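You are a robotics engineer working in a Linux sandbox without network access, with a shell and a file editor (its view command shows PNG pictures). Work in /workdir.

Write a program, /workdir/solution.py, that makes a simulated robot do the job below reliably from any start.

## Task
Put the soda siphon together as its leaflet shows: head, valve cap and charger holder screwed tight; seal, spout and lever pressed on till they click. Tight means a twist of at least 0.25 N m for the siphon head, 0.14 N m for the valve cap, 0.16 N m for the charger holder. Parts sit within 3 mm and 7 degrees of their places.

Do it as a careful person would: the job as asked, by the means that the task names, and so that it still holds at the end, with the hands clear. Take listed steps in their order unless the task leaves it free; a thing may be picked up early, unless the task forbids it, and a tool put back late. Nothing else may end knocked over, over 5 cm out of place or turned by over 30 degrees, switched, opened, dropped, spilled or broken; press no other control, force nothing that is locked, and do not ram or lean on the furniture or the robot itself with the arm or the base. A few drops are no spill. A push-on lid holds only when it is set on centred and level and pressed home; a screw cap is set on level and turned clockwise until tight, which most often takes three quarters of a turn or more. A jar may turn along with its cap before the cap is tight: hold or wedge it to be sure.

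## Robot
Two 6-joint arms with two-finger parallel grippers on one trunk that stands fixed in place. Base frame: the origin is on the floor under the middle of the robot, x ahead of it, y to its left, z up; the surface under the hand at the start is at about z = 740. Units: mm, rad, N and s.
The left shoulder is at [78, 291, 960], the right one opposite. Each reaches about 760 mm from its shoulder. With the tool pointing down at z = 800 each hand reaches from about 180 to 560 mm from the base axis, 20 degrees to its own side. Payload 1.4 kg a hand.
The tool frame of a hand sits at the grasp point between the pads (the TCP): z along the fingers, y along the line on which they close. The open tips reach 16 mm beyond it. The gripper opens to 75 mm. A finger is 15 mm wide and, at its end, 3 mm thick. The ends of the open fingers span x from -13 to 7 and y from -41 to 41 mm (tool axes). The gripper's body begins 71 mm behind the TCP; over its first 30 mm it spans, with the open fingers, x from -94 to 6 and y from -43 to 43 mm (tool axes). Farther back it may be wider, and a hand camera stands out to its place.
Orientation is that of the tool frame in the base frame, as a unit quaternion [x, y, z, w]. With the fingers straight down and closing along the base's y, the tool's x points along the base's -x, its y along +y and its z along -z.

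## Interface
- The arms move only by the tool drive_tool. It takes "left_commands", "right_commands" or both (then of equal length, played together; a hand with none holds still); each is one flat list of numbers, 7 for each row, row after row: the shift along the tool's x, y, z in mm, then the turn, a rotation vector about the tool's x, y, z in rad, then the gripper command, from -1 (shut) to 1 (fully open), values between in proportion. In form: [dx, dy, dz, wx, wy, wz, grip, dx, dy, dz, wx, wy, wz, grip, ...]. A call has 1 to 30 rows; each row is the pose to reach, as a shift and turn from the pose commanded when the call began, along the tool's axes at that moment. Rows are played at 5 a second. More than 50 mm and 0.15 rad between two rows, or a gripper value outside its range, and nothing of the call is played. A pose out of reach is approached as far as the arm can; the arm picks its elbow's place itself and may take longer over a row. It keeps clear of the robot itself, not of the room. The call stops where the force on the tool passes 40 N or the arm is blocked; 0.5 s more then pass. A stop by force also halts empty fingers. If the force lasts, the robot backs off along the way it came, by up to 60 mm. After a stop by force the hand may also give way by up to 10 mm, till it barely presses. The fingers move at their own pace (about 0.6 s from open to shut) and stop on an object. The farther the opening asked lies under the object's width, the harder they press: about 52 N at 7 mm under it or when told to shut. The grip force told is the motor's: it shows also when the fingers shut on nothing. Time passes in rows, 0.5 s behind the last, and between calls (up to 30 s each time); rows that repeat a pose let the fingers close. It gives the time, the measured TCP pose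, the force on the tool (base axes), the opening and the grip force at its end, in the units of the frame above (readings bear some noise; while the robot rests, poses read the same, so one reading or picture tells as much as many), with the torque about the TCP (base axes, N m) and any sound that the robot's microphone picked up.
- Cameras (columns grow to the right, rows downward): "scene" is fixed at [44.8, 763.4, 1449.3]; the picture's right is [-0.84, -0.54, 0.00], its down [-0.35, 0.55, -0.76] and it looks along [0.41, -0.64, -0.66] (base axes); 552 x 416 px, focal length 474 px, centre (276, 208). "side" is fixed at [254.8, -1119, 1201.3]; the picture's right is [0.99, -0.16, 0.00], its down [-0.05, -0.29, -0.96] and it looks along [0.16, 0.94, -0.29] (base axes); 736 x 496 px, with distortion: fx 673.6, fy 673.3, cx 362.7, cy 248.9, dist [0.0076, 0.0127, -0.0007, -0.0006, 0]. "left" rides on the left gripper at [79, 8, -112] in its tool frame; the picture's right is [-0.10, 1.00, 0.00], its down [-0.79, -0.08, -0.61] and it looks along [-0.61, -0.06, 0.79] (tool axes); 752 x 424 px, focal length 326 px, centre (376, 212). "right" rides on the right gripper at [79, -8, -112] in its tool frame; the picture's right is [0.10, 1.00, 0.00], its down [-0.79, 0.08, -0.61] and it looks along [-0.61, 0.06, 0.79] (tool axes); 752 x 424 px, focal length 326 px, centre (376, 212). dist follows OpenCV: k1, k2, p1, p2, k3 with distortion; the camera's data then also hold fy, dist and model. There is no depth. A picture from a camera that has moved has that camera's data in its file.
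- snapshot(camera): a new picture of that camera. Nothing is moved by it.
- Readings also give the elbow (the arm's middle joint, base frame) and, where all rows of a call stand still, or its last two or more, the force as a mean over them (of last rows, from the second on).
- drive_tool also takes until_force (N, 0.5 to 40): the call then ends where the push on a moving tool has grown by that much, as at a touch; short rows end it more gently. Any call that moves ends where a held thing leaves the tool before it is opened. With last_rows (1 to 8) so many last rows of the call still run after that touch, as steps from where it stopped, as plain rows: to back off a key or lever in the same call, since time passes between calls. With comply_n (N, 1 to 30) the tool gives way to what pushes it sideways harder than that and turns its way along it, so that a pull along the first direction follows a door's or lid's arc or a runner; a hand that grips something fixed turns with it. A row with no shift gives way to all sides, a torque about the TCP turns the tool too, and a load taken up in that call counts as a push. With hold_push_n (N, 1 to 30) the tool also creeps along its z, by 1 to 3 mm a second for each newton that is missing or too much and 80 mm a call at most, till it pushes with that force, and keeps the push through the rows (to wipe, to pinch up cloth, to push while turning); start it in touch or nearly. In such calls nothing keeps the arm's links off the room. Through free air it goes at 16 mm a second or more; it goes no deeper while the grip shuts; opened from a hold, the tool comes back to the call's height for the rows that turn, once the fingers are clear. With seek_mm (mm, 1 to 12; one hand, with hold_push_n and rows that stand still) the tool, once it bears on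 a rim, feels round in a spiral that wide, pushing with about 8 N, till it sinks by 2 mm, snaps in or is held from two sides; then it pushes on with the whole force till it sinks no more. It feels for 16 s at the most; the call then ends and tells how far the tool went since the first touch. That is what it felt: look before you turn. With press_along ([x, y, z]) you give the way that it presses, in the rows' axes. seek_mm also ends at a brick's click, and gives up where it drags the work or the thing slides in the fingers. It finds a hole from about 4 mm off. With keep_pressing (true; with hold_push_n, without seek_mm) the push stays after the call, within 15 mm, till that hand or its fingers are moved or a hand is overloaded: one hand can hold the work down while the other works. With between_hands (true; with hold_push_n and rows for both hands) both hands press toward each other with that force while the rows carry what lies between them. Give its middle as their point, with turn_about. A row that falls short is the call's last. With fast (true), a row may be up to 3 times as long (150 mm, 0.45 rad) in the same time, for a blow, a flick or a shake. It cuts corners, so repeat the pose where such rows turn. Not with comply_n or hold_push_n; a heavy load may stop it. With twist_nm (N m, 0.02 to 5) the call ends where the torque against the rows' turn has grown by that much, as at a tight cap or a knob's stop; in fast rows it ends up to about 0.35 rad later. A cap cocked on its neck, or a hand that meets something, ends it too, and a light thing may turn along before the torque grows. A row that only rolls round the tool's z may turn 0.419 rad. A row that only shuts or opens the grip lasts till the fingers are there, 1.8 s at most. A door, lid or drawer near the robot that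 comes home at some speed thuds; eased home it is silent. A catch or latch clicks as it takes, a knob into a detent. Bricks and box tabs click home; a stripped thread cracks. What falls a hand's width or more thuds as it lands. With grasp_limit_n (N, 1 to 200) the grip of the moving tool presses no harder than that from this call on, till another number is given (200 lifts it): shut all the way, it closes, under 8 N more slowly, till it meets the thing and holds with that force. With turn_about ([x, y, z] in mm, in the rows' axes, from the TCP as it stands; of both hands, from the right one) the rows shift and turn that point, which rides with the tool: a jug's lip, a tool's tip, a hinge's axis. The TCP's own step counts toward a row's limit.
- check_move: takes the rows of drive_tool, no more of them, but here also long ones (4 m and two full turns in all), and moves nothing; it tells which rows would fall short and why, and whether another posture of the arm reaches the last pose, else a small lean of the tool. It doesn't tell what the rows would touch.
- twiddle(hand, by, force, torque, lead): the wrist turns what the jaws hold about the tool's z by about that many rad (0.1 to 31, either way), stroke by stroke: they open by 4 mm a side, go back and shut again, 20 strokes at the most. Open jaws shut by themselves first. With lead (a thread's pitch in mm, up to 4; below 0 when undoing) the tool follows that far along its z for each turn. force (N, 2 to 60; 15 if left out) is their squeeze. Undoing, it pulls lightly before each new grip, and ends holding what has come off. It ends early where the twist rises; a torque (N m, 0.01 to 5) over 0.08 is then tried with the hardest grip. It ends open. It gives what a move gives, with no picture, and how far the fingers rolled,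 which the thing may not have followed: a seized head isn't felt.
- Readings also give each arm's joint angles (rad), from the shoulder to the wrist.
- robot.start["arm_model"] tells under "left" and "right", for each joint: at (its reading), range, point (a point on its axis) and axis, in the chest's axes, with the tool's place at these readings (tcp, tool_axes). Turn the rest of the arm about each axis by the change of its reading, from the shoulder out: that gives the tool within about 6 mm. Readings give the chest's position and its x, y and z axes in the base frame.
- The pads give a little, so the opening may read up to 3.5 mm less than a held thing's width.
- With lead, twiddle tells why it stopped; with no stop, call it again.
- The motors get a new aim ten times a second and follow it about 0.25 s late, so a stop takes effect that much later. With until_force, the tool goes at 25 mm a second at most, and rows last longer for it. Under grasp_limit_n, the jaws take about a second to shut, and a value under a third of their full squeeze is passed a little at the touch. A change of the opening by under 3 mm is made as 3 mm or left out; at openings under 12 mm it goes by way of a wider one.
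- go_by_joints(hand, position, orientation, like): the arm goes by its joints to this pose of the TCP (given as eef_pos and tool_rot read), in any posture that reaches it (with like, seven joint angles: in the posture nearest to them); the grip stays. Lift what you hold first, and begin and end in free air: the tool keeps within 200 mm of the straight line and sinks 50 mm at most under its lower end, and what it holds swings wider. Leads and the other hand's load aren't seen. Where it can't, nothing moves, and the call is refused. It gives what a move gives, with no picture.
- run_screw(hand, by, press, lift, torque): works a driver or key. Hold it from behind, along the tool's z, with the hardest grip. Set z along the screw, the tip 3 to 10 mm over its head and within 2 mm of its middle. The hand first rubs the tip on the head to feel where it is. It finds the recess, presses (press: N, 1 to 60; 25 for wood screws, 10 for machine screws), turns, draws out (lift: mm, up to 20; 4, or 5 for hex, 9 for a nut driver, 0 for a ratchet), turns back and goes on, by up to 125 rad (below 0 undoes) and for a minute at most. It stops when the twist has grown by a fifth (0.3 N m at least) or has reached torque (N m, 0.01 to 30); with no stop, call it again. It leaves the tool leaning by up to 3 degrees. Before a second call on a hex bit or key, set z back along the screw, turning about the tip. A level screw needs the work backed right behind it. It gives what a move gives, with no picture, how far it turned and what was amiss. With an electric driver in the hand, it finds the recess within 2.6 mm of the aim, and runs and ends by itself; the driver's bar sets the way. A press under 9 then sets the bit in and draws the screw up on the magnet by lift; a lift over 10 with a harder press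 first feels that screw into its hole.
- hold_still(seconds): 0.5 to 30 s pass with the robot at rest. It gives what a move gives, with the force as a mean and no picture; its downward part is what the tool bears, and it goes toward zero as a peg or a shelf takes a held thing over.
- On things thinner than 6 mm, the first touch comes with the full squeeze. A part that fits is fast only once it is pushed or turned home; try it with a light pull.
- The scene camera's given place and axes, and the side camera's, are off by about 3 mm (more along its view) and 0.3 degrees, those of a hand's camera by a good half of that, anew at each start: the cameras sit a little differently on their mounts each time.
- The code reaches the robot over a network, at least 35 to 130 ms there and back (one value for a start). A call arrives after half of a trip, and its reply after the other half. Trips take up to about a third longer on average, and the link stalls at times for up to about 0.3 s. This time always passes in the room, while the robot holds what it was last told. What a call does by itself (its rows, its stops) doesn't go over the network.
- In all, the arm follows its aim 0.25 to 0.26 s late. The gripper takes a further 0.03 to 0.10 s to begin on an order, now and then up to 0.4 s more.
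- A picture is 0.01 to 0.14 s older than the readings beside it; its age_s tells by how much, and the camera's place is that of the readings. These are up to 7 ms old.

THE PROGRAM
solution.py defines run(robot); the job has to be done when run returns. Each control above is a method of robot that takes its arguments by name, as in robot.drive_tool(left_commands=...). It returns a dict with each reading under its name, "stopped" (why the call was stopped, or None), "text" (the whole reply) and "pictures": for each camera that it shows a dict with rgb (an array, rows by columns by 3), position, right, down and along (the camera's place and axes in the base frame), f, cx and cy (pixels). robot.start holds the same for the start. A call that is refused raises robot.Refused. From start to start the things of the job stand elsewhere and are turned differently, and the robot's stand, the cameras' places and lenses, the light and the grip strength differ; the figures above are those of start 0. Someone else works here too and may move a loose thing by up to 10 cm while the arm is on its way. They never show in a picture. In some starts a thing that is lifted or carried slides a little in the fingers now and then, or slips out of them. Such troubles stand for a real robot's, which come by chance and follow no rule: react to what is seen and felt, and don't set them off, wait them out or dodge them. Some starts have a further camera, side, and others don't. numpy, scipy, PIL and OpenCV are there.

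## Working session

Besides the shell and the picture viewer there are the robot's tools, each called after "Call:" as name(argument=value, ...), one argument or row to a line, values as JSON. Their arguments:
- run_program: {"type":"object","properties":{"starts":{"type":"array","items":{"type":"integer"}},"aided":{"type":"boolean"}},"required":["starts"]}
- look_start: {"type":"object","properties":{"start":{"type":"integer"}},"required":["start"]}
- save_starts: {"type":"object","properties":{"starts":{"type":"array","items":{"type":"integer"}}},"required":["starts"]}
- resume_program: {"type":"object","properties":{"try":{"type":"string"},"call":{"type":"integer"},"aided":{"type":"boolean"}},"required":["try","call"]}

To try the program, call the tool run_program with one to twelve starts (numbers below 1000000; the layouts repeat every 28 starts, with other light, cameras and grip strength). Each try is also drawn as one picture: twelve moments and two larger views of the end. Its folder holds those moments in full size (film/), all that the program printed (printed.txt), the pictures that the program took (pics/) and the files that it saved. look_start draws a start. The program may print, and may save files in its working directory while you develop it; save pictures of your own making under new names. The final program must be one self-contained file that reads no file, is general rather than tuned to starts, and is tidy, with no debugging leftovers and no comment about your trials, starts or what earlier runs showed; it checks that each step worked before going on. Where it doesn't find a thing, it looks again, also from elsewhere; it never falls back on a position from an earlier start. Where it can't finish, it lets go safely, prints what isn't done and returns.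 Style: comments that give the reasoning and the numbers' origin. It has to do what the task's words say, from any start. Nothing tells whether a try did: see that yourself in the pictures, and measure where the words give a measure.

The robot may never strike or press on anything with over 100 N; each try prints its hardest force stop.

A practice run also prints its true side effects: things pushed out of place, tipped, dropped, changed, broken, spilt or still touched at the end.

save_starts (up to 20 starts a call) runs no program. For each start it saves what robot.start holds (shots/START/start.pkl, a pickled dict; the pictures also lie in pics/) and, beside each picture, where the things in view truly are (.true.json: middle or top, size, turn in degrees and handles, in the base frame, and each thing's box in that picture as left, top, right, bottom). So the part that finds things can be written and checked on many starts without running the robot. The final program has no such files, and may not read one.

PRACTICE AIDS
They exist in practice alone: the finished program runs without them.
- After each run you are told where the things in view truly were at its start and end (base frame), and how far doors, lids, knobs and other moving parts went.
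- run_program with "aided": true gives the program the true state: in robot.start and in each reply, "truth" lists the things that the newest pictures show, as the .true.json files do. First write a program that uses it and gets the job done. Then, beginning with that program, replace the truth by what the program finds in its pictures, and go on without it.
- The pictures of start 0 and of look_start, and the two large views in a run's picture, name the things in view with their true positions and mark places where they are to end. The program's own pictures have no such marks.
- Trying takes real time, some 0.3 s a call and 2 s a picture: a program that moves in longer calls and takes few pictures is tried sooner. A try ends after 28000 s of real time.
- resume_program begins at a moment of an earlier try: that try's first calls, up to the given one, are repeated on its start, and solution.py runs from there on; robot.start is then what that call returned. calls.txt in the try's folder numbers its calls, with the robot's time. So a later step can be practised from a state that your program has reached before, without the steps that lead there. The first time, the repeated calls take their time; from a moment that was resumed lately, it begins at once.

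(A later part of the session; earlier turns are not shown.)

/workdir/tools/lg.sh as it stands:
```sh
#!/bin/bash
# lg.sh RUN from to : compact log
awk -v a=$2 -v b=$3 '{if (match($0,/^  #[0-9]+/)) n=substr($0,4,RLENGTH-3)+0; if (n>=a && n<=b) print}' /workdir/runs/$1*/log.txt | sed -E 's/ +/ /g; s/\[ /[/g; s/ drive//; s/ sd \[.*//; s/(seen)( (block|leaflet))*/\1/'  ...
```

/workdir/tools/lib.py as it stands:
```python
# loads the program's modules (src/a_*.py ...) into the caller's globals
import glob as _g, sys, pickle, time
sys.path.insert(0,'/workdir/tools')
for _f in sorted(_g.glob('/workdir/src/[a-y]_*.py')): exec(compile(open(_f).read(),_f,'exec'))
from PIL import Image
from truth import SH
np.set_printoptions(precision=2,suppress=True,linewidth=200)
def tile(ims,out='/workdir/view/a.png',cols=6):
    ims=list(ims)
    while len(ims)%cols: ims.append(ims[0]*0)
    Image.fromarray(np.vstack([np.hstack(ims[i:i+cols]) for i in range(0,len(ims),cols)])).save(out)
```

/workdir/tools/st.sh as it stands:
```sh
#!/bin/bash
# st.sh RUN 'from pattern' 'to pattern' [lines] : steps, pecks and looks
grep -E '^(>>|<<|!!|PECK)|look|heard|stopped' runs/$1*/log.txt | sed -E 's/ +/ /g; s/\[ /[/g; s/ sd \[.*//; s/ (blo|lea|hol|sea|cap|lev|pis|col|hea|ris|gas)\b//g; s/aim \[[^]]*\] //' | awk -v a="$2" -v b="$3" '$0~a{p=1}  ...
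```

```bash
cd /workdir; tools/st.sh 051_start2983 '>> mount spring' '>> pick cap' 70 170; ls runs/051_start2983/cp* | tr '\n' ' ' | sed 's/runs.051_start2983.//g'
```

```text
>> mount spring
>> orient spring
>> pick spring
 #680 look l seen SPRING 
 #683 look l seen SPRING 
 #687 look l seen SPRING | spring rel [1.51 91.03 -193.82 0.13 1.28]
>> carry spring
>> watch left 41.41552683657517
>> insert spring
 #694 look l seen HEAD SPRING | spring rel [0.73 -1.7 40.46 -1.61 0.66]
 #695 look r seen HEAD SPRING | spring rel [-0.96 1.3 42.1 -1.58 -0.21]
 #698 look l seen HEAD SPRING | spring rel [-1.55 -0.32 31.12 1.24 -0.75]
 #699 look r seen HEAD SPRING | spring rel [-1.41 -0.56 30.83 1.3 -0.98]
PECK spring False from [0.29 0.24 31.75 0.05 -0.22] to [0.92 -0.96 11.89 -0.47 0.05]
 #714 look l seen HEAD SPRING | spring rel [0.88 -1.61 13. 1.56 -1.32]
 #715 look r seen HEAD | spring rel [0.69 -1.23 13.26 1.59 -1.36]
 #718 look l seen HEAD SPRING | spring rel [-0.31 -1.06 26.55 1.16 -0.53]
 #719 look r seen HEAD SPRING | spring rel [0.92 -3.7 22.84 5.68 -4.84]
PECK spring False from [-1.86 1.14 28.57 0.31 -0.5 ] to [0.98 -0.51 12.17 -0.05 0.21]
 #733 look l seen HEAD SPRING | spring rel [2.27 -0.76 27.34 -0.83 0.27]
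 #734 look r seen HEAD | spring rel [3.91 -2.43 27.05 -0.83 0.27]
PECK spring False from [0.17 -0.79 25.64 0.13 0.05] to [1.14 -1.36 11.06 -0. 0.41]
>> watch left 37.305506418833374 True
 #749 look l seen HEAD SPRING | spring rel [-2.01 0.38 32.15 -0.09 0.4 ]
 #750 look r seen HEAD SPRING | spring rel [-0.77 -1.89 27.65 0.27 1.66]
PECK spring False from [2.39 -0.42 32.39 -0.27 0.18] to [1.11 0.61 5.42 -0.09 -0.09]
 #769 look l seen HEAD SPRING | spring rel [-1.92 3.53 15.86 2.55 -3.57]
 #770 look r seen HEAD SPRING | spring rel [4.83 -6.02 15.58 -2.89 2.63]
PECK spring True from [-0.63 -0.12 21.32 0.2 0.08] to [-0.42 0.45 -0.64 0.73 -0.03]
 #781 look l seen HEAD | spring rel [-0.77 0.03 -0.38 0.73 -0.07]
 #782 look r seen HEAD SPRING | spring rel [7.04 -7.77 3.53 -0.21 -0.41]
 #785 look l seen HEAD SPRING | spring rel [0.98 -0.84 20.02 0.93 -1.88]
 #786 look r seen HEAD SPRING | spring rel [2.88 -3.4 18.62 -0.14 1.55]
PECK spring True from [0.33 -1.63 19.67 0.17 0.39] to [0.53 -0.53 -0.94 0.39 0.12]
 #797 look l seen HEAD | spring rel [1.13 0.34 -0.81 0.37 0.21]
 #798 look r seen HEAD | spring rel [5.63 -2.99 -3.1 0.3 0.15]
 #801 look l seen HEAD SPRING | spring rel [-0.99 -1.78 9.86 1.05 -1.9 ]
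 #802 look r seen HEAD SPRING | spring rel [1.51 -6.14 7.83 2.1 -1.39]
PECK spring True from [-1.2 2.83 11.99 0.47 -0.76] to [0.05 0.04 -0.85 0.28 -0.69]
 #810 look l seen HEAD | spring rel [0.87 0.53 -0.74 0.13 -0.74]
 #811 look r seen HEAD | spring rel [0.89 0.54 -0.76 0.16 -0.74]
>> release spring
 #812 1281.2 drive l n3 [0. 0. 0. 0. 0. 0. -0.32] -> [373.3, 210.7, 984.5] F [2.7, 0.4, 1.3] M [0.05, 0.02, 0.03] w 25.8 0.2 ['heard: thud, thud, thud']
>> sits spring
 #814 look l seen HEAD 
 #815 look r seen HEAD 
 #816 look l seen HEAD 
 #817 look r seen HEAD 
 #824 look l seen HEAD 
<< sits True False
<< release spring [0. 0. 0. 0.2 -0.1] yaw -0.0 {}
>> mount
>> orient
>> pick
 #829 look l seen CAP 
 #832 look l seen CAP 
 #836 look l seen CAP | rel [14.65 -431.37 -202.73 0.44 -0.34]
>> carry
>> watch left 26.578402291226553
>> insert
 #842 look l seen HEAD CAP | rel [-0.38 0.1 25.74 0.37 0.02]
 #843 look r seen HEAD CAP | rel [-1.14 -0.45 25.81 2.47 1.82]
 #846 look l seen HEAD CAP | rel [0.26 1.34 17.29 -1.83 -1.65]
 #847 look r seen HEAD CAP | rel [-0.93 0.61 17.54 -1.61 -1.7 ]
PECK True from [2.08 0.2 16.15 -0.44 -0.69] to [-0.11 -0.36 4.83 -0.28 -0.63]
 #858 look l seen HEAD CAP | rel [0.5 0.38 4.84 0.18 -0.17]
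 #859 look r seen HEAD CAP | rel [-0.29 -0.08 5.1 0.17 -0.25]
>> release
>> sits
 #862 look l seen HEAD CAP 
cp_1023_mount_spout.pkl cp_1048_insert_spout.pkl cp_104_mount_sleeve.pkl cp_1069_press_spout.pkl cp_1098_mount_seal.pkl cp_1125_mount_seal.pkl cp_1148_insert_seal.pkl cp_1169_press_seal.pkl cp_1193_mount_charger.pkl cp_1213_insert_charger.pkl cp_1236_mount_holder.pkl cp_124_insert_sleeve.pkl cp_1259_insert_holder.pkl cp_1294_screw_holder.pkl cp_1472_mount_lever.pkl cp_1514_insert_lever.pkl cp_1546_press_lever.pkl cp_170_mount_riser.pkl cp_193_insert_riser.pkl cp_241_mount_gasket.pkl cp_266_insert_gasket.pkl cp_284_mount_head.pkl cp_307_insert_head.pkl cp_348_screw_head.pkl cp_35_move_bottle_.pkl cp_56_mount_collar.pkl cp_628_mount_piston.pkl cp_648_insert_piston.pkl cp_673_mount_spring.pkl cp_693_insert_spring.pkl cp_74_insert_collar.pkl cp_824_mount_cap.pkl cp_841_insert_cap.pkl cp_863_screw_cap.pkl 
```

```bash
cd /workdir; cat tools/zm.py; tools/lg.sh 051_start2983 684 735 150 | cut -c1-165
```

```text
# zm.py part mm RUN:n .. : raw zoomed crops round a part (believed outline dotted), 5 a row
exec(open('/workdir/tools/lib.py').read())
import glob
part,size=sys.argv[1],float(sys.argv[2]); ims=[]; K=300; dots='-d' in sys.argv
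for a in [a for a in sys.argv[3:] if ':' in a]:
  r,ns=a.split(':'); d=glob.glob(f'/workdir/runs/*{r}*')[-1] if '_' not in r else glob.glob(f'/workdir/runs/{r}*')[0]
  for n in map(int,ns.split(',')):
    hand,T,P,G,seen=pickle.load(open(f'{d}/o{n:04d}.pkl','rb'))[:5]
    pic=Picture(dict(rgb=np.array(Image.open(f'{d}/r{n:04d}.png').convert('RGB')),f=326.2,cx=376,cy=212),T)
    m,_,z=part.partition('@'); W=apply(P[m],(0,0,float(z)) if z else SHAPES[m].middle); c=pic.project(W); k=K/size*apply(inv(T),W)[2]/326
    up=pic.project(W+UP)-c; ang=math.atan2(up[0],-up[1]); R=k*np.array([[math.cos(ang),math.sin(ang)],[-math.sin(ang),math.cos(ang)]]); M=np.c_[R,K/2-R@c]
    im=cv2.warpAffine(pic.rgb,M,(K,K),flags=cv2.INTER_CUBIC); im=(255*(im/255.)**.75).astype(np.uint8)
    if dots:
        others=[(SHAPES[o],P[o]) for o in P if o!=m]+[b for h in G for b in gripper(h,*G[h])]
        for q in Outline(pic,SHAPES[m],P[m],others).uv@R.T+M[:,2]: cv2.circle(im,(int(q[0]*16),int(q[1]*16)),14,(255,0,255),-1,cv2.LINE_AA,4)
    cv2.putText(im,f'{d[-4:]}:{n}{hand[0]} {seen.get(m)}',(3,14),0,.5,(255,255,0),1); ims.append(im)
ims+=[np.zeros_like(ims[0])]*(-len(ims)%5 if len(ims)>5 else 0)
Image.fromarray(np.vstack([np.hstack(ims[i:i+5]) for i in range(0,len(ims),5)])).save('/workdir/view/a.png')
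 #684 1112.1 l n5 [-0.29 -1.04 19.61 -0. 0.01 -0. -0.32] -> [397.8, 267.3, 754.9] F [-0.2, 1.6, 1.6] M [-0.05, 0.01, -0.04] w 25.2 0.1 
 #685 1114.2 l n3 [0. 0. 0. 0. 0. 0. -1.] {'grasp_limit_n': 10} -> [398.2, 267.8, 754.5] F [0.7, 0.0, -0.6] M [0.01, -0.04, 0.04] w 11.6 7.6 
 #686 1116.0 l n6 [-15.01 -0.63 -20.14 0. -0. -0. -1. ] -> [398.2, 267.1, 778.2] F [0.0, 0.6, -1.9] M [0.02, -0.09, -0.01] w 11.6 7.3 
 #687 look l seen lev SPRING | spring rel [1.51 91.03 -193.82 0.13 1.28]
>> carry spring
 #688 1120.5 l n6 [-3.72 30.24 -26.33 -0.09 -0.01 0.32 -1. ] -> [423.0, 290.2, 801.7] F [-1.2, -0.4, -1.6] M [0.02, -0.01, 0.02] w 11.6 7.1 
 #689 1123.6 l n13 [20.27 143.21 -175.88 -0.53 0.3 -0.43 -1. ] -> [514.4, 423.7, 961.7] F [-1.2, -1.2, -0.3] M [0.02, -0.01, -0.06] w 11.6 7.8 
 #690 1126.8 l n13 [-148.49 -198.39 -117.42 0.47 -0.12 -0.06 -1. ] -> [391.6, 193.5, 1038.3] F [-0.6, 1.6, -2.0] M [0.01, -0.05, -0.03] w 11.6 7.6 
 #691 1127.9 l n3 [-0.26 -2.83 29.7 0.01 0. 0. -1. ] -> [396.8, 177.6, 1015.1] F [0.2, 0.5, 1.2] M [0.01, 0.05, 0.0] w 11.6 7.8 
>> watch left 41.41552683657517
 #692 1132.1 r n15 [1.9 304.58 38.04 -0.34 -0.25 0.2 1. ] -> [450.7, -175.0, 987.4] F [-0.5, -0.9, 1.4] M [0.0, 0.09, 0.08] w 74.8 0.0 
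 #693 1135.6 r n15 [249.29 193.32 -68.91 -0.49 0.22 0.37 1. ] -> [340.3, 124.7, 989.1] F [-0.6, -0.6, 0.3] M [-0.06, 0.05, 0.02] w 74.8 0.1 
CHECKPOINT 693_insert_spring 693
>> insert spring
 #694 look l seen HEAD cap lev pis SPRING | spring rel [0.73 -1.7 40.46 -1.61 0.66]
 #695 look r seen HEAD col sea cap pis SPRING | spring rel [-0.96 1.3 42.1 -1.58 -0.21]
 #696 1138.3 l n4 [0.6 0.45 4.34 0.02 0.02 -0.02 -1. ] -> [401.0, 176.1, 1010.8] F [-4.3, 0.5, -2.6] M [0.04, -0.05, 0.0] w 11.6 7.7 
 #697 1139.7 l n4 [4.39 -1.99 4.23 -0. -0. 0. -1. ] -> [397.0, 175.4, 1004.0] F [3.4, -1.2, 0.9] M [0.02, 0.04, -0.03] w 11.6 7.7 
 #698 look l seen HEAD cap lev SPRING | spring rel [-1.55 -0.32 31.12 1.24 -0.75]
 #699 look r seen HEAD col sea cap SPRING | spring rel [-1.41 -0.56 30.83 1.3 -0.98]
 #700 1142.5 l n5 [-0.61 1.37 -0.68 -0.01 -0.02 0. -1. ] -> [398.4, 176.4, 1004.6] F [3.6, -1.6, 2.3] M [0.06, 0.03, 0.02] w 11.6 7.1 
 #701 1143.5 l n2 [0.79 -0.2 1.29 0. 0. 0. -1. ] -> [397.8, 175.9, 1003.5] F [3.6, -0.9, 1.4] M [0.03, 0.03, 0.0] w 11.6 7.3 
 #702 1144.4 l n2 [0.79 0.35 1.27 0. 0. 0. -1. ] -> [398.4, 176.6, 1003.3] F [0.9, -0.6, 1.0] M [0.03, 0.05, 0.01] w 11.6 7.3 
 #703 1145.4 l n2 [0.87 0.03 1.22 0. 0. 0. -1. ] -> [398.9, 176.3, 1001.0] F [0.0, -0.7, 1.2] M [0.05, 0.03, -0.01] w 11.6 7.2 
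 #704 1146.3 l n2 [1. -0.45 1.14 0. 0. 0. -1. ] -> [398.7, 176.5, 999.2] F [0.6, -0.3, 1.7] M [0.01, 0.03, 0.01] w 11.6 7.7 
 #705 1147.3 l n2 [0.82 -0.44 1.27 0. 0. 0. -1. ] -> [397.9, 176.1, 997.4] F [3.1, -1.1, 2.5] M [0.02, 0.03, 0.0] w 11.6 7.5 
 #706 1148.2 l n2 [0.69 0.23 1.34 0. 0. 0. -1. ] -> [398.3, 176.0, 996.2] F [3.2, -0.9, 2.6] M [0.02, 0.0, -0.01] w 11.6 7.2 
 #707 1149.4 l n3 [1.47 0.01 2.02 0. 0. 0. -1. ] -> [398.4, 176.4, 993.6] F [2.5, -0.3, 1.2] M [0.03, 0.01, 0.03] w 11.6 7.3 
 #708 1150.5 l n3 [1.32 -0.17 2.13 0. 0. 0. -1. ] -> [397.6, 176.2, 990.4] F [3.8, -0.3, 2.9] M [0.05, 0.08, 0.02] w 11.6 7.3 
 #709 1151.7 l n3 [1.08 0.35 2.29 0. 0. 0. -1. ] -> [398.7, 175.3, 989.3] F [1.1, 0.2, 1.3] M [0.01, 0.03, -0.02] w 11.6 7.0 
 #710 1152.7 l n2 [0.87 0.03 1.22 0. 0. 0. -1. ] -> [398.5, 175.8, 988.5] F [0.4, 0.8, 1.4] M [0.01, 0.05, 0.03] w 11.6 7.4 
 #711 1153.6 l n2 [0.87 0.03 1.22 0. 0. 0. -1. ] -> [399.1, 175.8, 987.2] F [1.4, -0.3, 3.1] M [0.09, 0.04, 0.02] w 11.6 7.2 
 #712 1154.5 l n2 [0.87 0.03 1.22 0. 0. 0. -1. ] -> [399.0, 175.1, 985.7] F [2.2, 1.0, 5.3] M [0.01, 0.0, 0.01] w 11.6 7.4 
 #713 1155.5 l n2 [0.88 0.02 1.22 0. 0. 0. -1. ] -> [399.1, 175.1, 984.6] F [1.3, -0.1, 5.8] M [-0.01, 0.06, -0.02] w 11.6 7.3 
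PECK spring False aim [0. 0.] from [0.29 0.24 31.75 0.05 -0.22] to [0.92 -0.96 11.89 -0.47 0.05]
 #714 look l seen HEAD sea cap lev SPRING | spring rel [0.88 -1.61 13. 1.56 -1.32]
 #715 look r seen HEAD col sea cap | spring rel [0.69 -1.23 13.26 1.59 -1.36]
 #716 1158.3 l n4 [-2.35 -0.06 -3.24 0. 0. 0. -1. ] -> [399.3, 174.7, 987.3] F [-2.8, 0.9, -1.8] M [0.02, -0.07, 0.0] w 11.6 6.7 
 #717 1160.1 l n6 [-5.15 0. -11.14 -0.01 -0.03 0. -1. ] -> [398.9, 176.2, 997.6] F [-0.1, 0.0, -2.6] M [0.03, -0.08, 0.0] w 11.6 6.5 
 #718 look l seen HEAD cap lev SPRING | spring rel [-0.31 -1.06 26.55 1.16 -0.53]
 #719 look r seen HEAD col sea cap SPRING | spring rel [0.92 -3.7 22.84 5.68 -4.84]
 #720 1166.2 l n20 [2.53 0.96 -5.7 -0.03 -0.12 0.01 -1. ] -> [394.9, 182.0, 1001.4] F [0.4, -0.5, 0.8] M [0.0, 0.03, 0.03] w 11.6 7.1 
 #721 1167.3 l n3 [0.11 0.51 2. 0. 0. 0. -1. ] -> [396.1, 182.1, 1000.4] F [-2.5, 0.3, -0.6] M [0.04, -0.01, 0.01] w 11.6 6.8 
 #722 1168.5 l n3 [0.42 -0.11 1.69 0. 0. 0. -1. ] -> [396.1, 180.5, 998.7] F [1.2, -1.0, 1.1] M [0.04, 0.04, -0.03] w 11.6 7.2 
 #723 1169.6 l n3 [1.09 0.59 1.05 0. 0. 0. -1. ] -> [396.8, 180.3, 998.2] F [0.2, -0.1, 1.2] M [0.02, 0.05, -0.01] w 11.6 7.4 
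 #724 1170.6 l n2 [1.33 0.25 0.8 0. 0. 0. -1. ] -> [397.1, 181.5, 996.3] F [1.8, -0.2, 1.6] M [0.05, 0.06, 0.01] w 11.6 6.8 
 #725 1172.2 l n3 [1.64 -0.42 1.89 0. 0. 0. -1. ] -> [396.5, 180.4, 992.9] F [3.6, 0.3, 0.8] M [-0.03, 0.02, -0.03] w 11.0 9.6 
 #726 1173.4 l n3 [1.93 0.35 1.61 0. 0. 0. -1. ] -> [396.6, 181.0, 992.2] F [1.2, 0.7, 1.0] M [0.02, 0.07, 0.02] w 11.0 9.7 
 #727 1174.3 l n2 [1.05 -0.02 1.07 0. 0. 0. -1. ] -> [396.7, 181.6, 990.0] F [0.1, -0.6, 0.4] M [0.05, 0.04, 0.03] w 11.0 10.2 
 #728 1175.5 l n3 [1.46 -0.25 2.07 0. 0. 0. -1. ] -> [395.7, 180.8, 987.3] F [1.0, -0.2, 1.9] M [-0.01, 0.06, 0.03] w 11.0 9.5 
 #729 1176.7 l n3 [1.48 0.64 2.06 0. 0. 0. -1. ] -> [396.6, 180.7, 985.4] F [0.3, -0.1, 2.0] M [0.03, 0.06, 0.02] w 11.0 10.4 
 #730 1177.8 l n3 [1.78 0.11 1.76 0. 0. 0. -1. ] -> [397.8, 180.3, 984.8] F [-2.0, 0.8, 4.5] M [0.03, 0.07, 0.02] w 11.0 10.0 
PECK spring False aim [-0.13 0.11] from [-1.86 1.14 28.57 0.31 -0.5 ] to [0.98 -0.51 12.17 -0.05 0.21]
 #731 1179.2 l n4 [-2.83 0.06 -2.83 0. 0. 0. -1. ] -> [398.5, 180.2, 986.4] F [-2.7, -0.8, -2.0] M [-0.03, -0.06, 0.0] w 11.0 10.1 
 #732 1181.1 l n7 [-8.14 -0.85 -9.77 0. 0.01 -0. -1. ] -> [397.3, 180.4, 999.3] F [-3.4, -0.4, -2.4] M [-0.04, -0.01, -0.03] w 11.0 9.9 
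 #733 look l seen HEAD sea cap lev SPRING | spring rel [2.27 -0.76 27.34 -0.83 0.27]
 #734 look r seen HEAD col sea cap | spring rel [3.91 -2.43 27.05 -0.83 0.27]
 #735 1184.0 l n4 [3.36 -1.74 -1.96 0.01 0.02 -0.01 -1. ] -> [393.8, 182.0, 998.1] F [2.2, 0.1, 1.6] M [-0.04, 0.05, -0.01] w 11.0 9.9 
```

```bash
cd /workdir; wc -l src/*.py; ls tools
```

```text
   288 src/a_geometry.py
    97 src/b_parts.py
   149 src/c_arm.py
   143 src/d_belief.py
   222 src/e_pictures.py
   329 src/f_sight.py
   252 src/g_motion.py
   375 src/h_plans.py
   480 src/i_skills.py
   211 src/j_fasten.py
   129 src/k_job.py
    93 src/z_debug.py
  2768 total
base0.py
bel.py
build.py
cal1.py
cal2.py
cal3.py
crops.py
drops.py
e1.py
e2.py
e3.py
e4.py
ed.py
exp_begin.py
exp_body.py
exp_survey.py
exp_track.py
fake.py
fit0.py
fit1.py
fitfinger.py
fitk.py
full.py
geo.py
grid.py
kin.py
kin_probe.py
lay.py
lay2.py
lg.sh
lib.py
ov.py
ovs.py
pecks.py
peckstat.py
picks.py
pshapes.py
rect.py
refit.py
refit1.py
rests.py
settles.py
sh.py
sheet.py
shm.py
st.sh
stiff.py
stiff2.py
t_dry.py
t_find.py
t_guess.py
t_hem.py
t_low.py
t_plan.py
t_seen.py
t_track.py
tight.py
truth.py
x_wob.py
zm.py
```

```bash
cd /workdir; cat src/g_motion.py
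```

```text
# ---------------------------------------------------------------------------
# Keeping clear of things, and moving
# ---------------------------------------------------------------------------

class Trouble(Exception):
    """A step didn't go as it should. The caller makes things safe and tries again."""


class Lost(Trouble):
    """A thing can't be found."""


class NoWay(Trouble):
    """An arm can't get to where it should, and hasn't set out."""


BALL = unit(Shape(box(ROBOT, (-1, 1), (-1, 1), (-1, 1)), step=0.6).skin)
LEVERS = np.array([750, 700, 500, 300, 230, 150])  # the most that a point of the hand moves per rad of each joint
NEAR, FAR = 14.0, 50.0  # clearance beyond this doesn't matter to a hand at work, and to one on its way
PARKED = (300, 430, 1030, 30, 14)


def aimed(hand, x, y, z, yaw, lean):
    """A tool pose of the left hand, or its mirror image for the right one."""
    return shift(x, SIDE[hand] * y, z) @ turn("z", SIDE[hand] * yaw) @ turn("y", -lean) @ DOWN


@functools.cache
def hand_points(hand, opening, coarse):
    """Points over a hand and the margin that each needs: none at the fingertips, 6 mm from the palm back."""
    points = np.vstack([apply(T, shape.skin) for shape, T in gripper(hand, pose(), opening)])
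    tips = points[:, 2] > -25
    points = np.vstack([thinned(points[tips], 6 if coarse else 2.5), thinned(points[~tips], 14 if coarse else 10)])
    return points, np.interp(points[:, 2], (-70, -15), (6, 0))


class Room:
    """All that one arm and its load have to keep clear of, as a cloud of points. The other may yet sink by drop."""

    def __init__(self, sight, hand, *but, drop=0):
        self.sight, self.hand, other = sight, hand, OTHER[hand]
        names = [name for name in sight.things() if name not in but]
        clouds = {name: apply(sight.pose(name), SHAPES[name].skin) for name in names}
        load = [clouds.pop(name) for name in names if sight.root(name) == hand]
        self.load = thinned(apply(inv(sight.pose(hand)), np.vstack(load)), 5) if load else np.zeros((0, 3))
        if other not in but:
            arm = np.vstack([apply(sight.pose(other), hand_points(other, round(sight.opening[other]), False)[0])]
                            + [middle + radius * BALL for middle, radius in zip(*limbs(other, sight.q[other]))]
                            + [clouds.pop(name) for name in names if sight.root(name) == other])
            clouds[other] = np.vstack([arm - sunk * UP for sunk in np.linspace(0, drop, math.ceil(drop / 15) + 1)])
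        self.tree = cKDTree(np.vstack([TRUNK.skin, *clouds.values()]))

    def clearance(self, T, q, opening, travelling=False):
        """The least distance to anything. The table and the load count only for a travelling arm."""
        (points, margins), (middles, radii) = hand_points(self.hand, round(opening), travelling), limbs(self.hand, q)
        if travelling:
            points, margins = np.vstack([points, self.load]), np.r_[margins, np.zeros(len(self.load))]
        points = apply(T, points)
        above, far = min(points[:, 2].min(), (middles[:, 2] - radii).min()) - self.sight.floor, FAR if travelling else NEAR
        gaps = [far, (self.tree.query(points, distance_upper_bound=far + 6)[0] - margins).min(),
                (self.tree.query(middles)[0] - radii).min(), above / 2 if travelling else far * (above > 0.7)]
        if points[:, 0].min() < 220 + far:
            # The robot goes by its readings, and keeps some 20 mm between its trunk and the hand as if that were open.
            read = apply(chain(self.hand, q)[0], hand_points(self.hand, OPEN, True)[0])
            gaps.append(TRUNK_TREE.query(read, distance_upper_bound=far + 20)[0].min() - 20)
        return min(gaps)

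    def clearance_at(self, q):
        T = self.sight.corrected(self.hand, chain(self.hand, q)[0], error_terms(self.hand, q))
        return self.clearance(T, q, self.sight.opening[self.hand], True)

    def route(self, start, end, margins):
        """Joint angles to pass through on a short way that keeps clear, less only near its ends.

        It is sought once for each of the margins, among ever more postures.
        """
        ends = [(q, self.clearance_at(q) - 1.5) for q in (start, end)]
        inmost = min(100, outreach(start) - 10, outreach(end) - 10)

        def slack(q):
            needed = min(margin, *[spare + margin / 400 * np.abs(q - at) @ LEVERS for at, spare in ends])
            return min(self.clearance_at(q) - needed, outreach(q) - inmost)

        def passable(a, b):
            if any(slack(a + (b - a) * share) < 0 for share in (0.15, 0.5, 0.85, 0.05, 0.3, 0.7)):
                return False
            way, length = 0, np.abs(b - a) @ LEVERS + 1e-6
            while way < length:
                spare = slack(a + (b - a) * way / length)
                if spare < 0:
                    return False
                way += spare + 8
            return True

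        nodes, fresh, chance = [start, end], [joints(self.hand, aimed(self.hand, *PARKED))], self.sight.chance
        for q, up, back in itertools.product((start, end), (0, 60, 140), (0, 30, 70)):
            fresh.append(joints(self.hand, shift(z=up) @ chain(self.hand, q)[0] @ shift(z=-back)))
        known = {}
        for margin in margins:
            # The wrist's joints may meet their stops 0.1 rad before their readings do.
            nodes += [q for q in np.clip(fresh, JOINT_LOW + 0.14, JOINT_HIGH - 0.14)
                      if q[2] > FOREARM_BEND + 0.15 and chain(self.hand, q)[0][0, 3] > 170 and slack(q) > 0]
            cost = np.linalg.norm((np.array(nodes)[:, None] - nodes) * LEVERS, axis=2) + 80
            while True:
                total, before = dijkstra(cost, indices=1, return_predecessors=True)
                if np.isinf(total[0]):
                    break
                path = [0]
                while path[-1] != 1:
                    path.append(before[path[-1]])
                # The first and the last leg are the likeliest to be barred.
                legs = list(zip(path, path[1:]))
                for i, j in [legs[0], legs[-1][::-1], *legs[1:-1]]:
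                    key = (min(i, j), max(i, j), margin)
                    if key not in known:
                        known[key] = passable(nodes[i], nodes[j])
                    if not known[key]:
                        cost[i, j] = cost[j, i] = np.inf
                        break
                else:
                    return [nodes[i] for i in path]
            fresh = [start + (end - start) * share + chance.normal(0, 0.2 if share in (0, 1) else 0.4, 6)
                     for share in (*[0, 1] * 10, *chance.random(15))]
        raise NoWay(f"there is no clear way for the {self.hand} arm")


class Arms(Sight):
    """Moves the hands to where they are truly wanted, as far as the arms' errors are known."""

    def __init__(self, robot):
        super().__init__()
        self.robot, self.grip, self.chance = robot, dict.fromkeys(SIDE, OPEN), np.random.default_rng(0)
        self.force = {hand: np.zeros(3) for hand in SIDE}  # what each hand is made to push with
        self.floor = TABLE + 185  # till the table has been seen, the bottle may stand anywhere
        self.clicked = False
        self.take(robot.start)

    def take(self, reply):
        self.last = reply
        self.clicked |= any(sound in reply.get("heard", "") for sound in ("snap", "click"))
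        for hand in SIDE:
            T = pose(reply[hand + "_eef_pos"], Rotation.from_quat(reply[hand + "_tool_rot"]).as_matrix())
            self.note(hand, T, np.delete(reply[hand + "_joint angles"], 2))
            self.opening[hand] = reply[hand + "_gripper_width"]
        return reply

    def snap(self, hand):
        return self.develop(hand, self.robot.snapshot(camera=hand)["pictures"][hand])

    def play(self, hand, readings, force=None, **options):
        """Sends the tool through poses as it reads them, and changes its push to a force on the way.

        The poses count from the present reading, so a sag or a push stays.
        """
        forces = np.linspace(self.force[hand], self.force[hand] if force is None else force, len(readings) + 1)
        sent, *goals = [leading(hand, T, push) for T, push in zip([self.read[hand], *readings], forces)]
        grip = 2 * self.grip[hand] / OPEN - 1
        rows = [float(value) for T in inv(sent) @ goals for value in (*T[:3, 3], *rotvec(T), grip)]
        reply = self.take(self.robot.drive_tool(**{hand + "_commands": rows}, **options))
        # After a stop the robot commands the pose that it reads, which ends any push.
        self.force[hand] = forces[-1] * (not reply["stopped"])
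        return reply

    def bear(self, hand, force):
        """Pushes with a force on what the hand touches or holds."""
        return self.play(hand, [self.read[hand]] * (2 + int(np.linalg.norm(force - self.force[hand]) / 3)), force)

    def follow(self, hand, way, pace):
        """Follows a way (from 0..1 to a reading) at so many mm a row, easing in and out; nothing may stop it."""
        marks = [way(share) for share in np.linspace(0, 1, 9)]
        steps = np.array([gap(a, b) for a, b in zip(marks, marks[1:])]).reshape(-1, 2, 3)
        count = int(8 * (np.linalg.norm(steps, axis=2) / (pace, 0.0028 * pace)).max() * np.pi / 2) + 1
        shares = np.r_[(1 - np.cos(np.linspace(0, np.pi, count + 1))) / 2, 1]
        for rows in np.array_split(np.arange(1, len(shares)), len(shares) // 24 + 1):
            poses = np.array([way(share) for share in shares[rows[0] - 1:rows[-1] + 1]])
            reply = self.play(hand, poses[1:])
            if reply["stopped"]:
                raise Trouble(f"the {hand} arm was stopped")
            if np.linalg.norm(gap(self.read[hand], poses[-1])[:3]) > 25:
                # The soft wrist may be held back by centimetres without a stop; the rows are then taken back.
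                if "out of reach" not in reply["text"]:
                    self.play(hand, self.read[hand] @ inv(poses[-1]) @ poses[-2::-1])
                raise Trouble(f"the {hand} arm was held back")

    def slide(self, hand, goal, pace=20.0):
        """Moves the tool along a straight line."""
        start = self.pose(hand)
        if min(leeway(self.posture(hand, blend(start, goal, share))) for share in (0.5, 1)) < -0.03:
            raise Trouble(f"the {hand} arm can't reach where it should")
        self.follow(hand, lambda share: self.reading_for(hand, blend(start, goal, share)), pace)

    def thread(self, hand, poses, pace):
        """Moves the tool through poses that lie close together."""
        marks = np.cumsum([0] + [np.linalg.norm(gap(a, b)[:3]) + 0.1 for a, b in zip(poses, poses[1:])])

        def way(share):
            index, rest = divmod(min(np.interp(share, marks / marks[-1], range(len(poses))), len(poses) - 1.001), 1)
            return self.reading_for(hand, blend(poses[int(index)], poses[int(index) + 1], rest))

        self.follow(hand, way, pace)

    def withdraw(self, hand, far):
        """Draws the tool straight back, as much of the way as the arm can."""
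        goals = self.pose(hand) @ np.array([shift(z=-back) for back in np.linspace(0, far, 8)])
        self.slide(hand, goals[np.cumprod(leeway(self.posture(hand, goals[1:])) > -0.015).sum()])

    def step(self, hand, way, pace=3.0, **options):
        """Shifts the tool from where it was last sent, without turning it."""
        count = min(int(np.linalg.norm(way) / pace) + 1, 28)
        shares = [*np.arange(1, count + 1) / count, 1]
        return self.play(hand, [pose(share * np.array(way)) @ self.read[hand] for share in shares], **options)

    def spin(self, hand, middle, degrees, **options):
        """Turns the tool clockwise about an upright axis; tells how far it went."""
        start = self.pose(hand)
        self.play(hand, [self.reading_for(hand, pose(middle) @ turn("z", -a) @ pose(-middle) @ start)
                         for a in np.linspace(0, degrees, int(abs(degrees) / 6) + 2)[1:]], **options)
        return -math.degrees(gap(start, self.pose(hand))[5])

    def settle(self, hand, goal, within):
        """Brings the fingertips near their goal, unless something holds them back; tells how far off they stay.

        A joint that reverses makes the tool land up to 5 mm off. So each correction is made on a short way back,
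        and the tool always arrives from the same side, which leaves some 0.4 mm to chance.
        """
        for tries in range(5):
            miss = apply(goal, (0, 0, 12)) - apply(self.pose(hand), (0, 0, 12))
            if np.linalg.norm(miss * (1, 1, 0.6)) < within or tries == 4 or (tries > 1 and np.linalg.norm(miss) > 3):
                return np.linalg.norm(miss)
            self.play(hand, [pose(0.8 * miss) @ self.read[hand] @ shift(z=-back) for back in (5, 5, 2.5, 0, 0)])

    def travel(self, hand, goal, opening=None, margins=(20, 20, 20, 13, 13, 13, 9, 9)):
        """Takes the tool to a goal by a way that is clear, and sets the fingers at whichever end there is room."""
        end, room = joints(hand, self.reading_for(hand, goal)), Room(self, hand)
        if leeway(end) < -0.02:
            raise NoWay(f"the {hand} arm can't reach where it should")
        here, behind = (room.clearance_at(joints(hand, self.read[hand] @ shift(z=-back))) for back in (0, 35))
        if not len(room.load) and here < 8 and behind > here + 3:
            self.withdraw(hand, 35)
        if opening and opening != self.grip[hand] and room.clearance(self.pose(hand), self.q[hand], opening, True) > 8:
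            self.fingers(hand, opening)
        for b in room.route(joints(hand, self.read[hand]), end, margins)[1:]:
            a = joints(hand, self.read[hand])
            self.follow(hand, lambda share: chain(hand, a + (b - a) * share)[0], 40.0)
        if opening and opening != self.grip[hand]:
            self.fingers(hand, opening)

    def fingers(self, hand, opening, **options):
        self.grip[hand] = min(opening, OPEN)
        self.play(hand, [self.read[hand]] * 3, **options)
```

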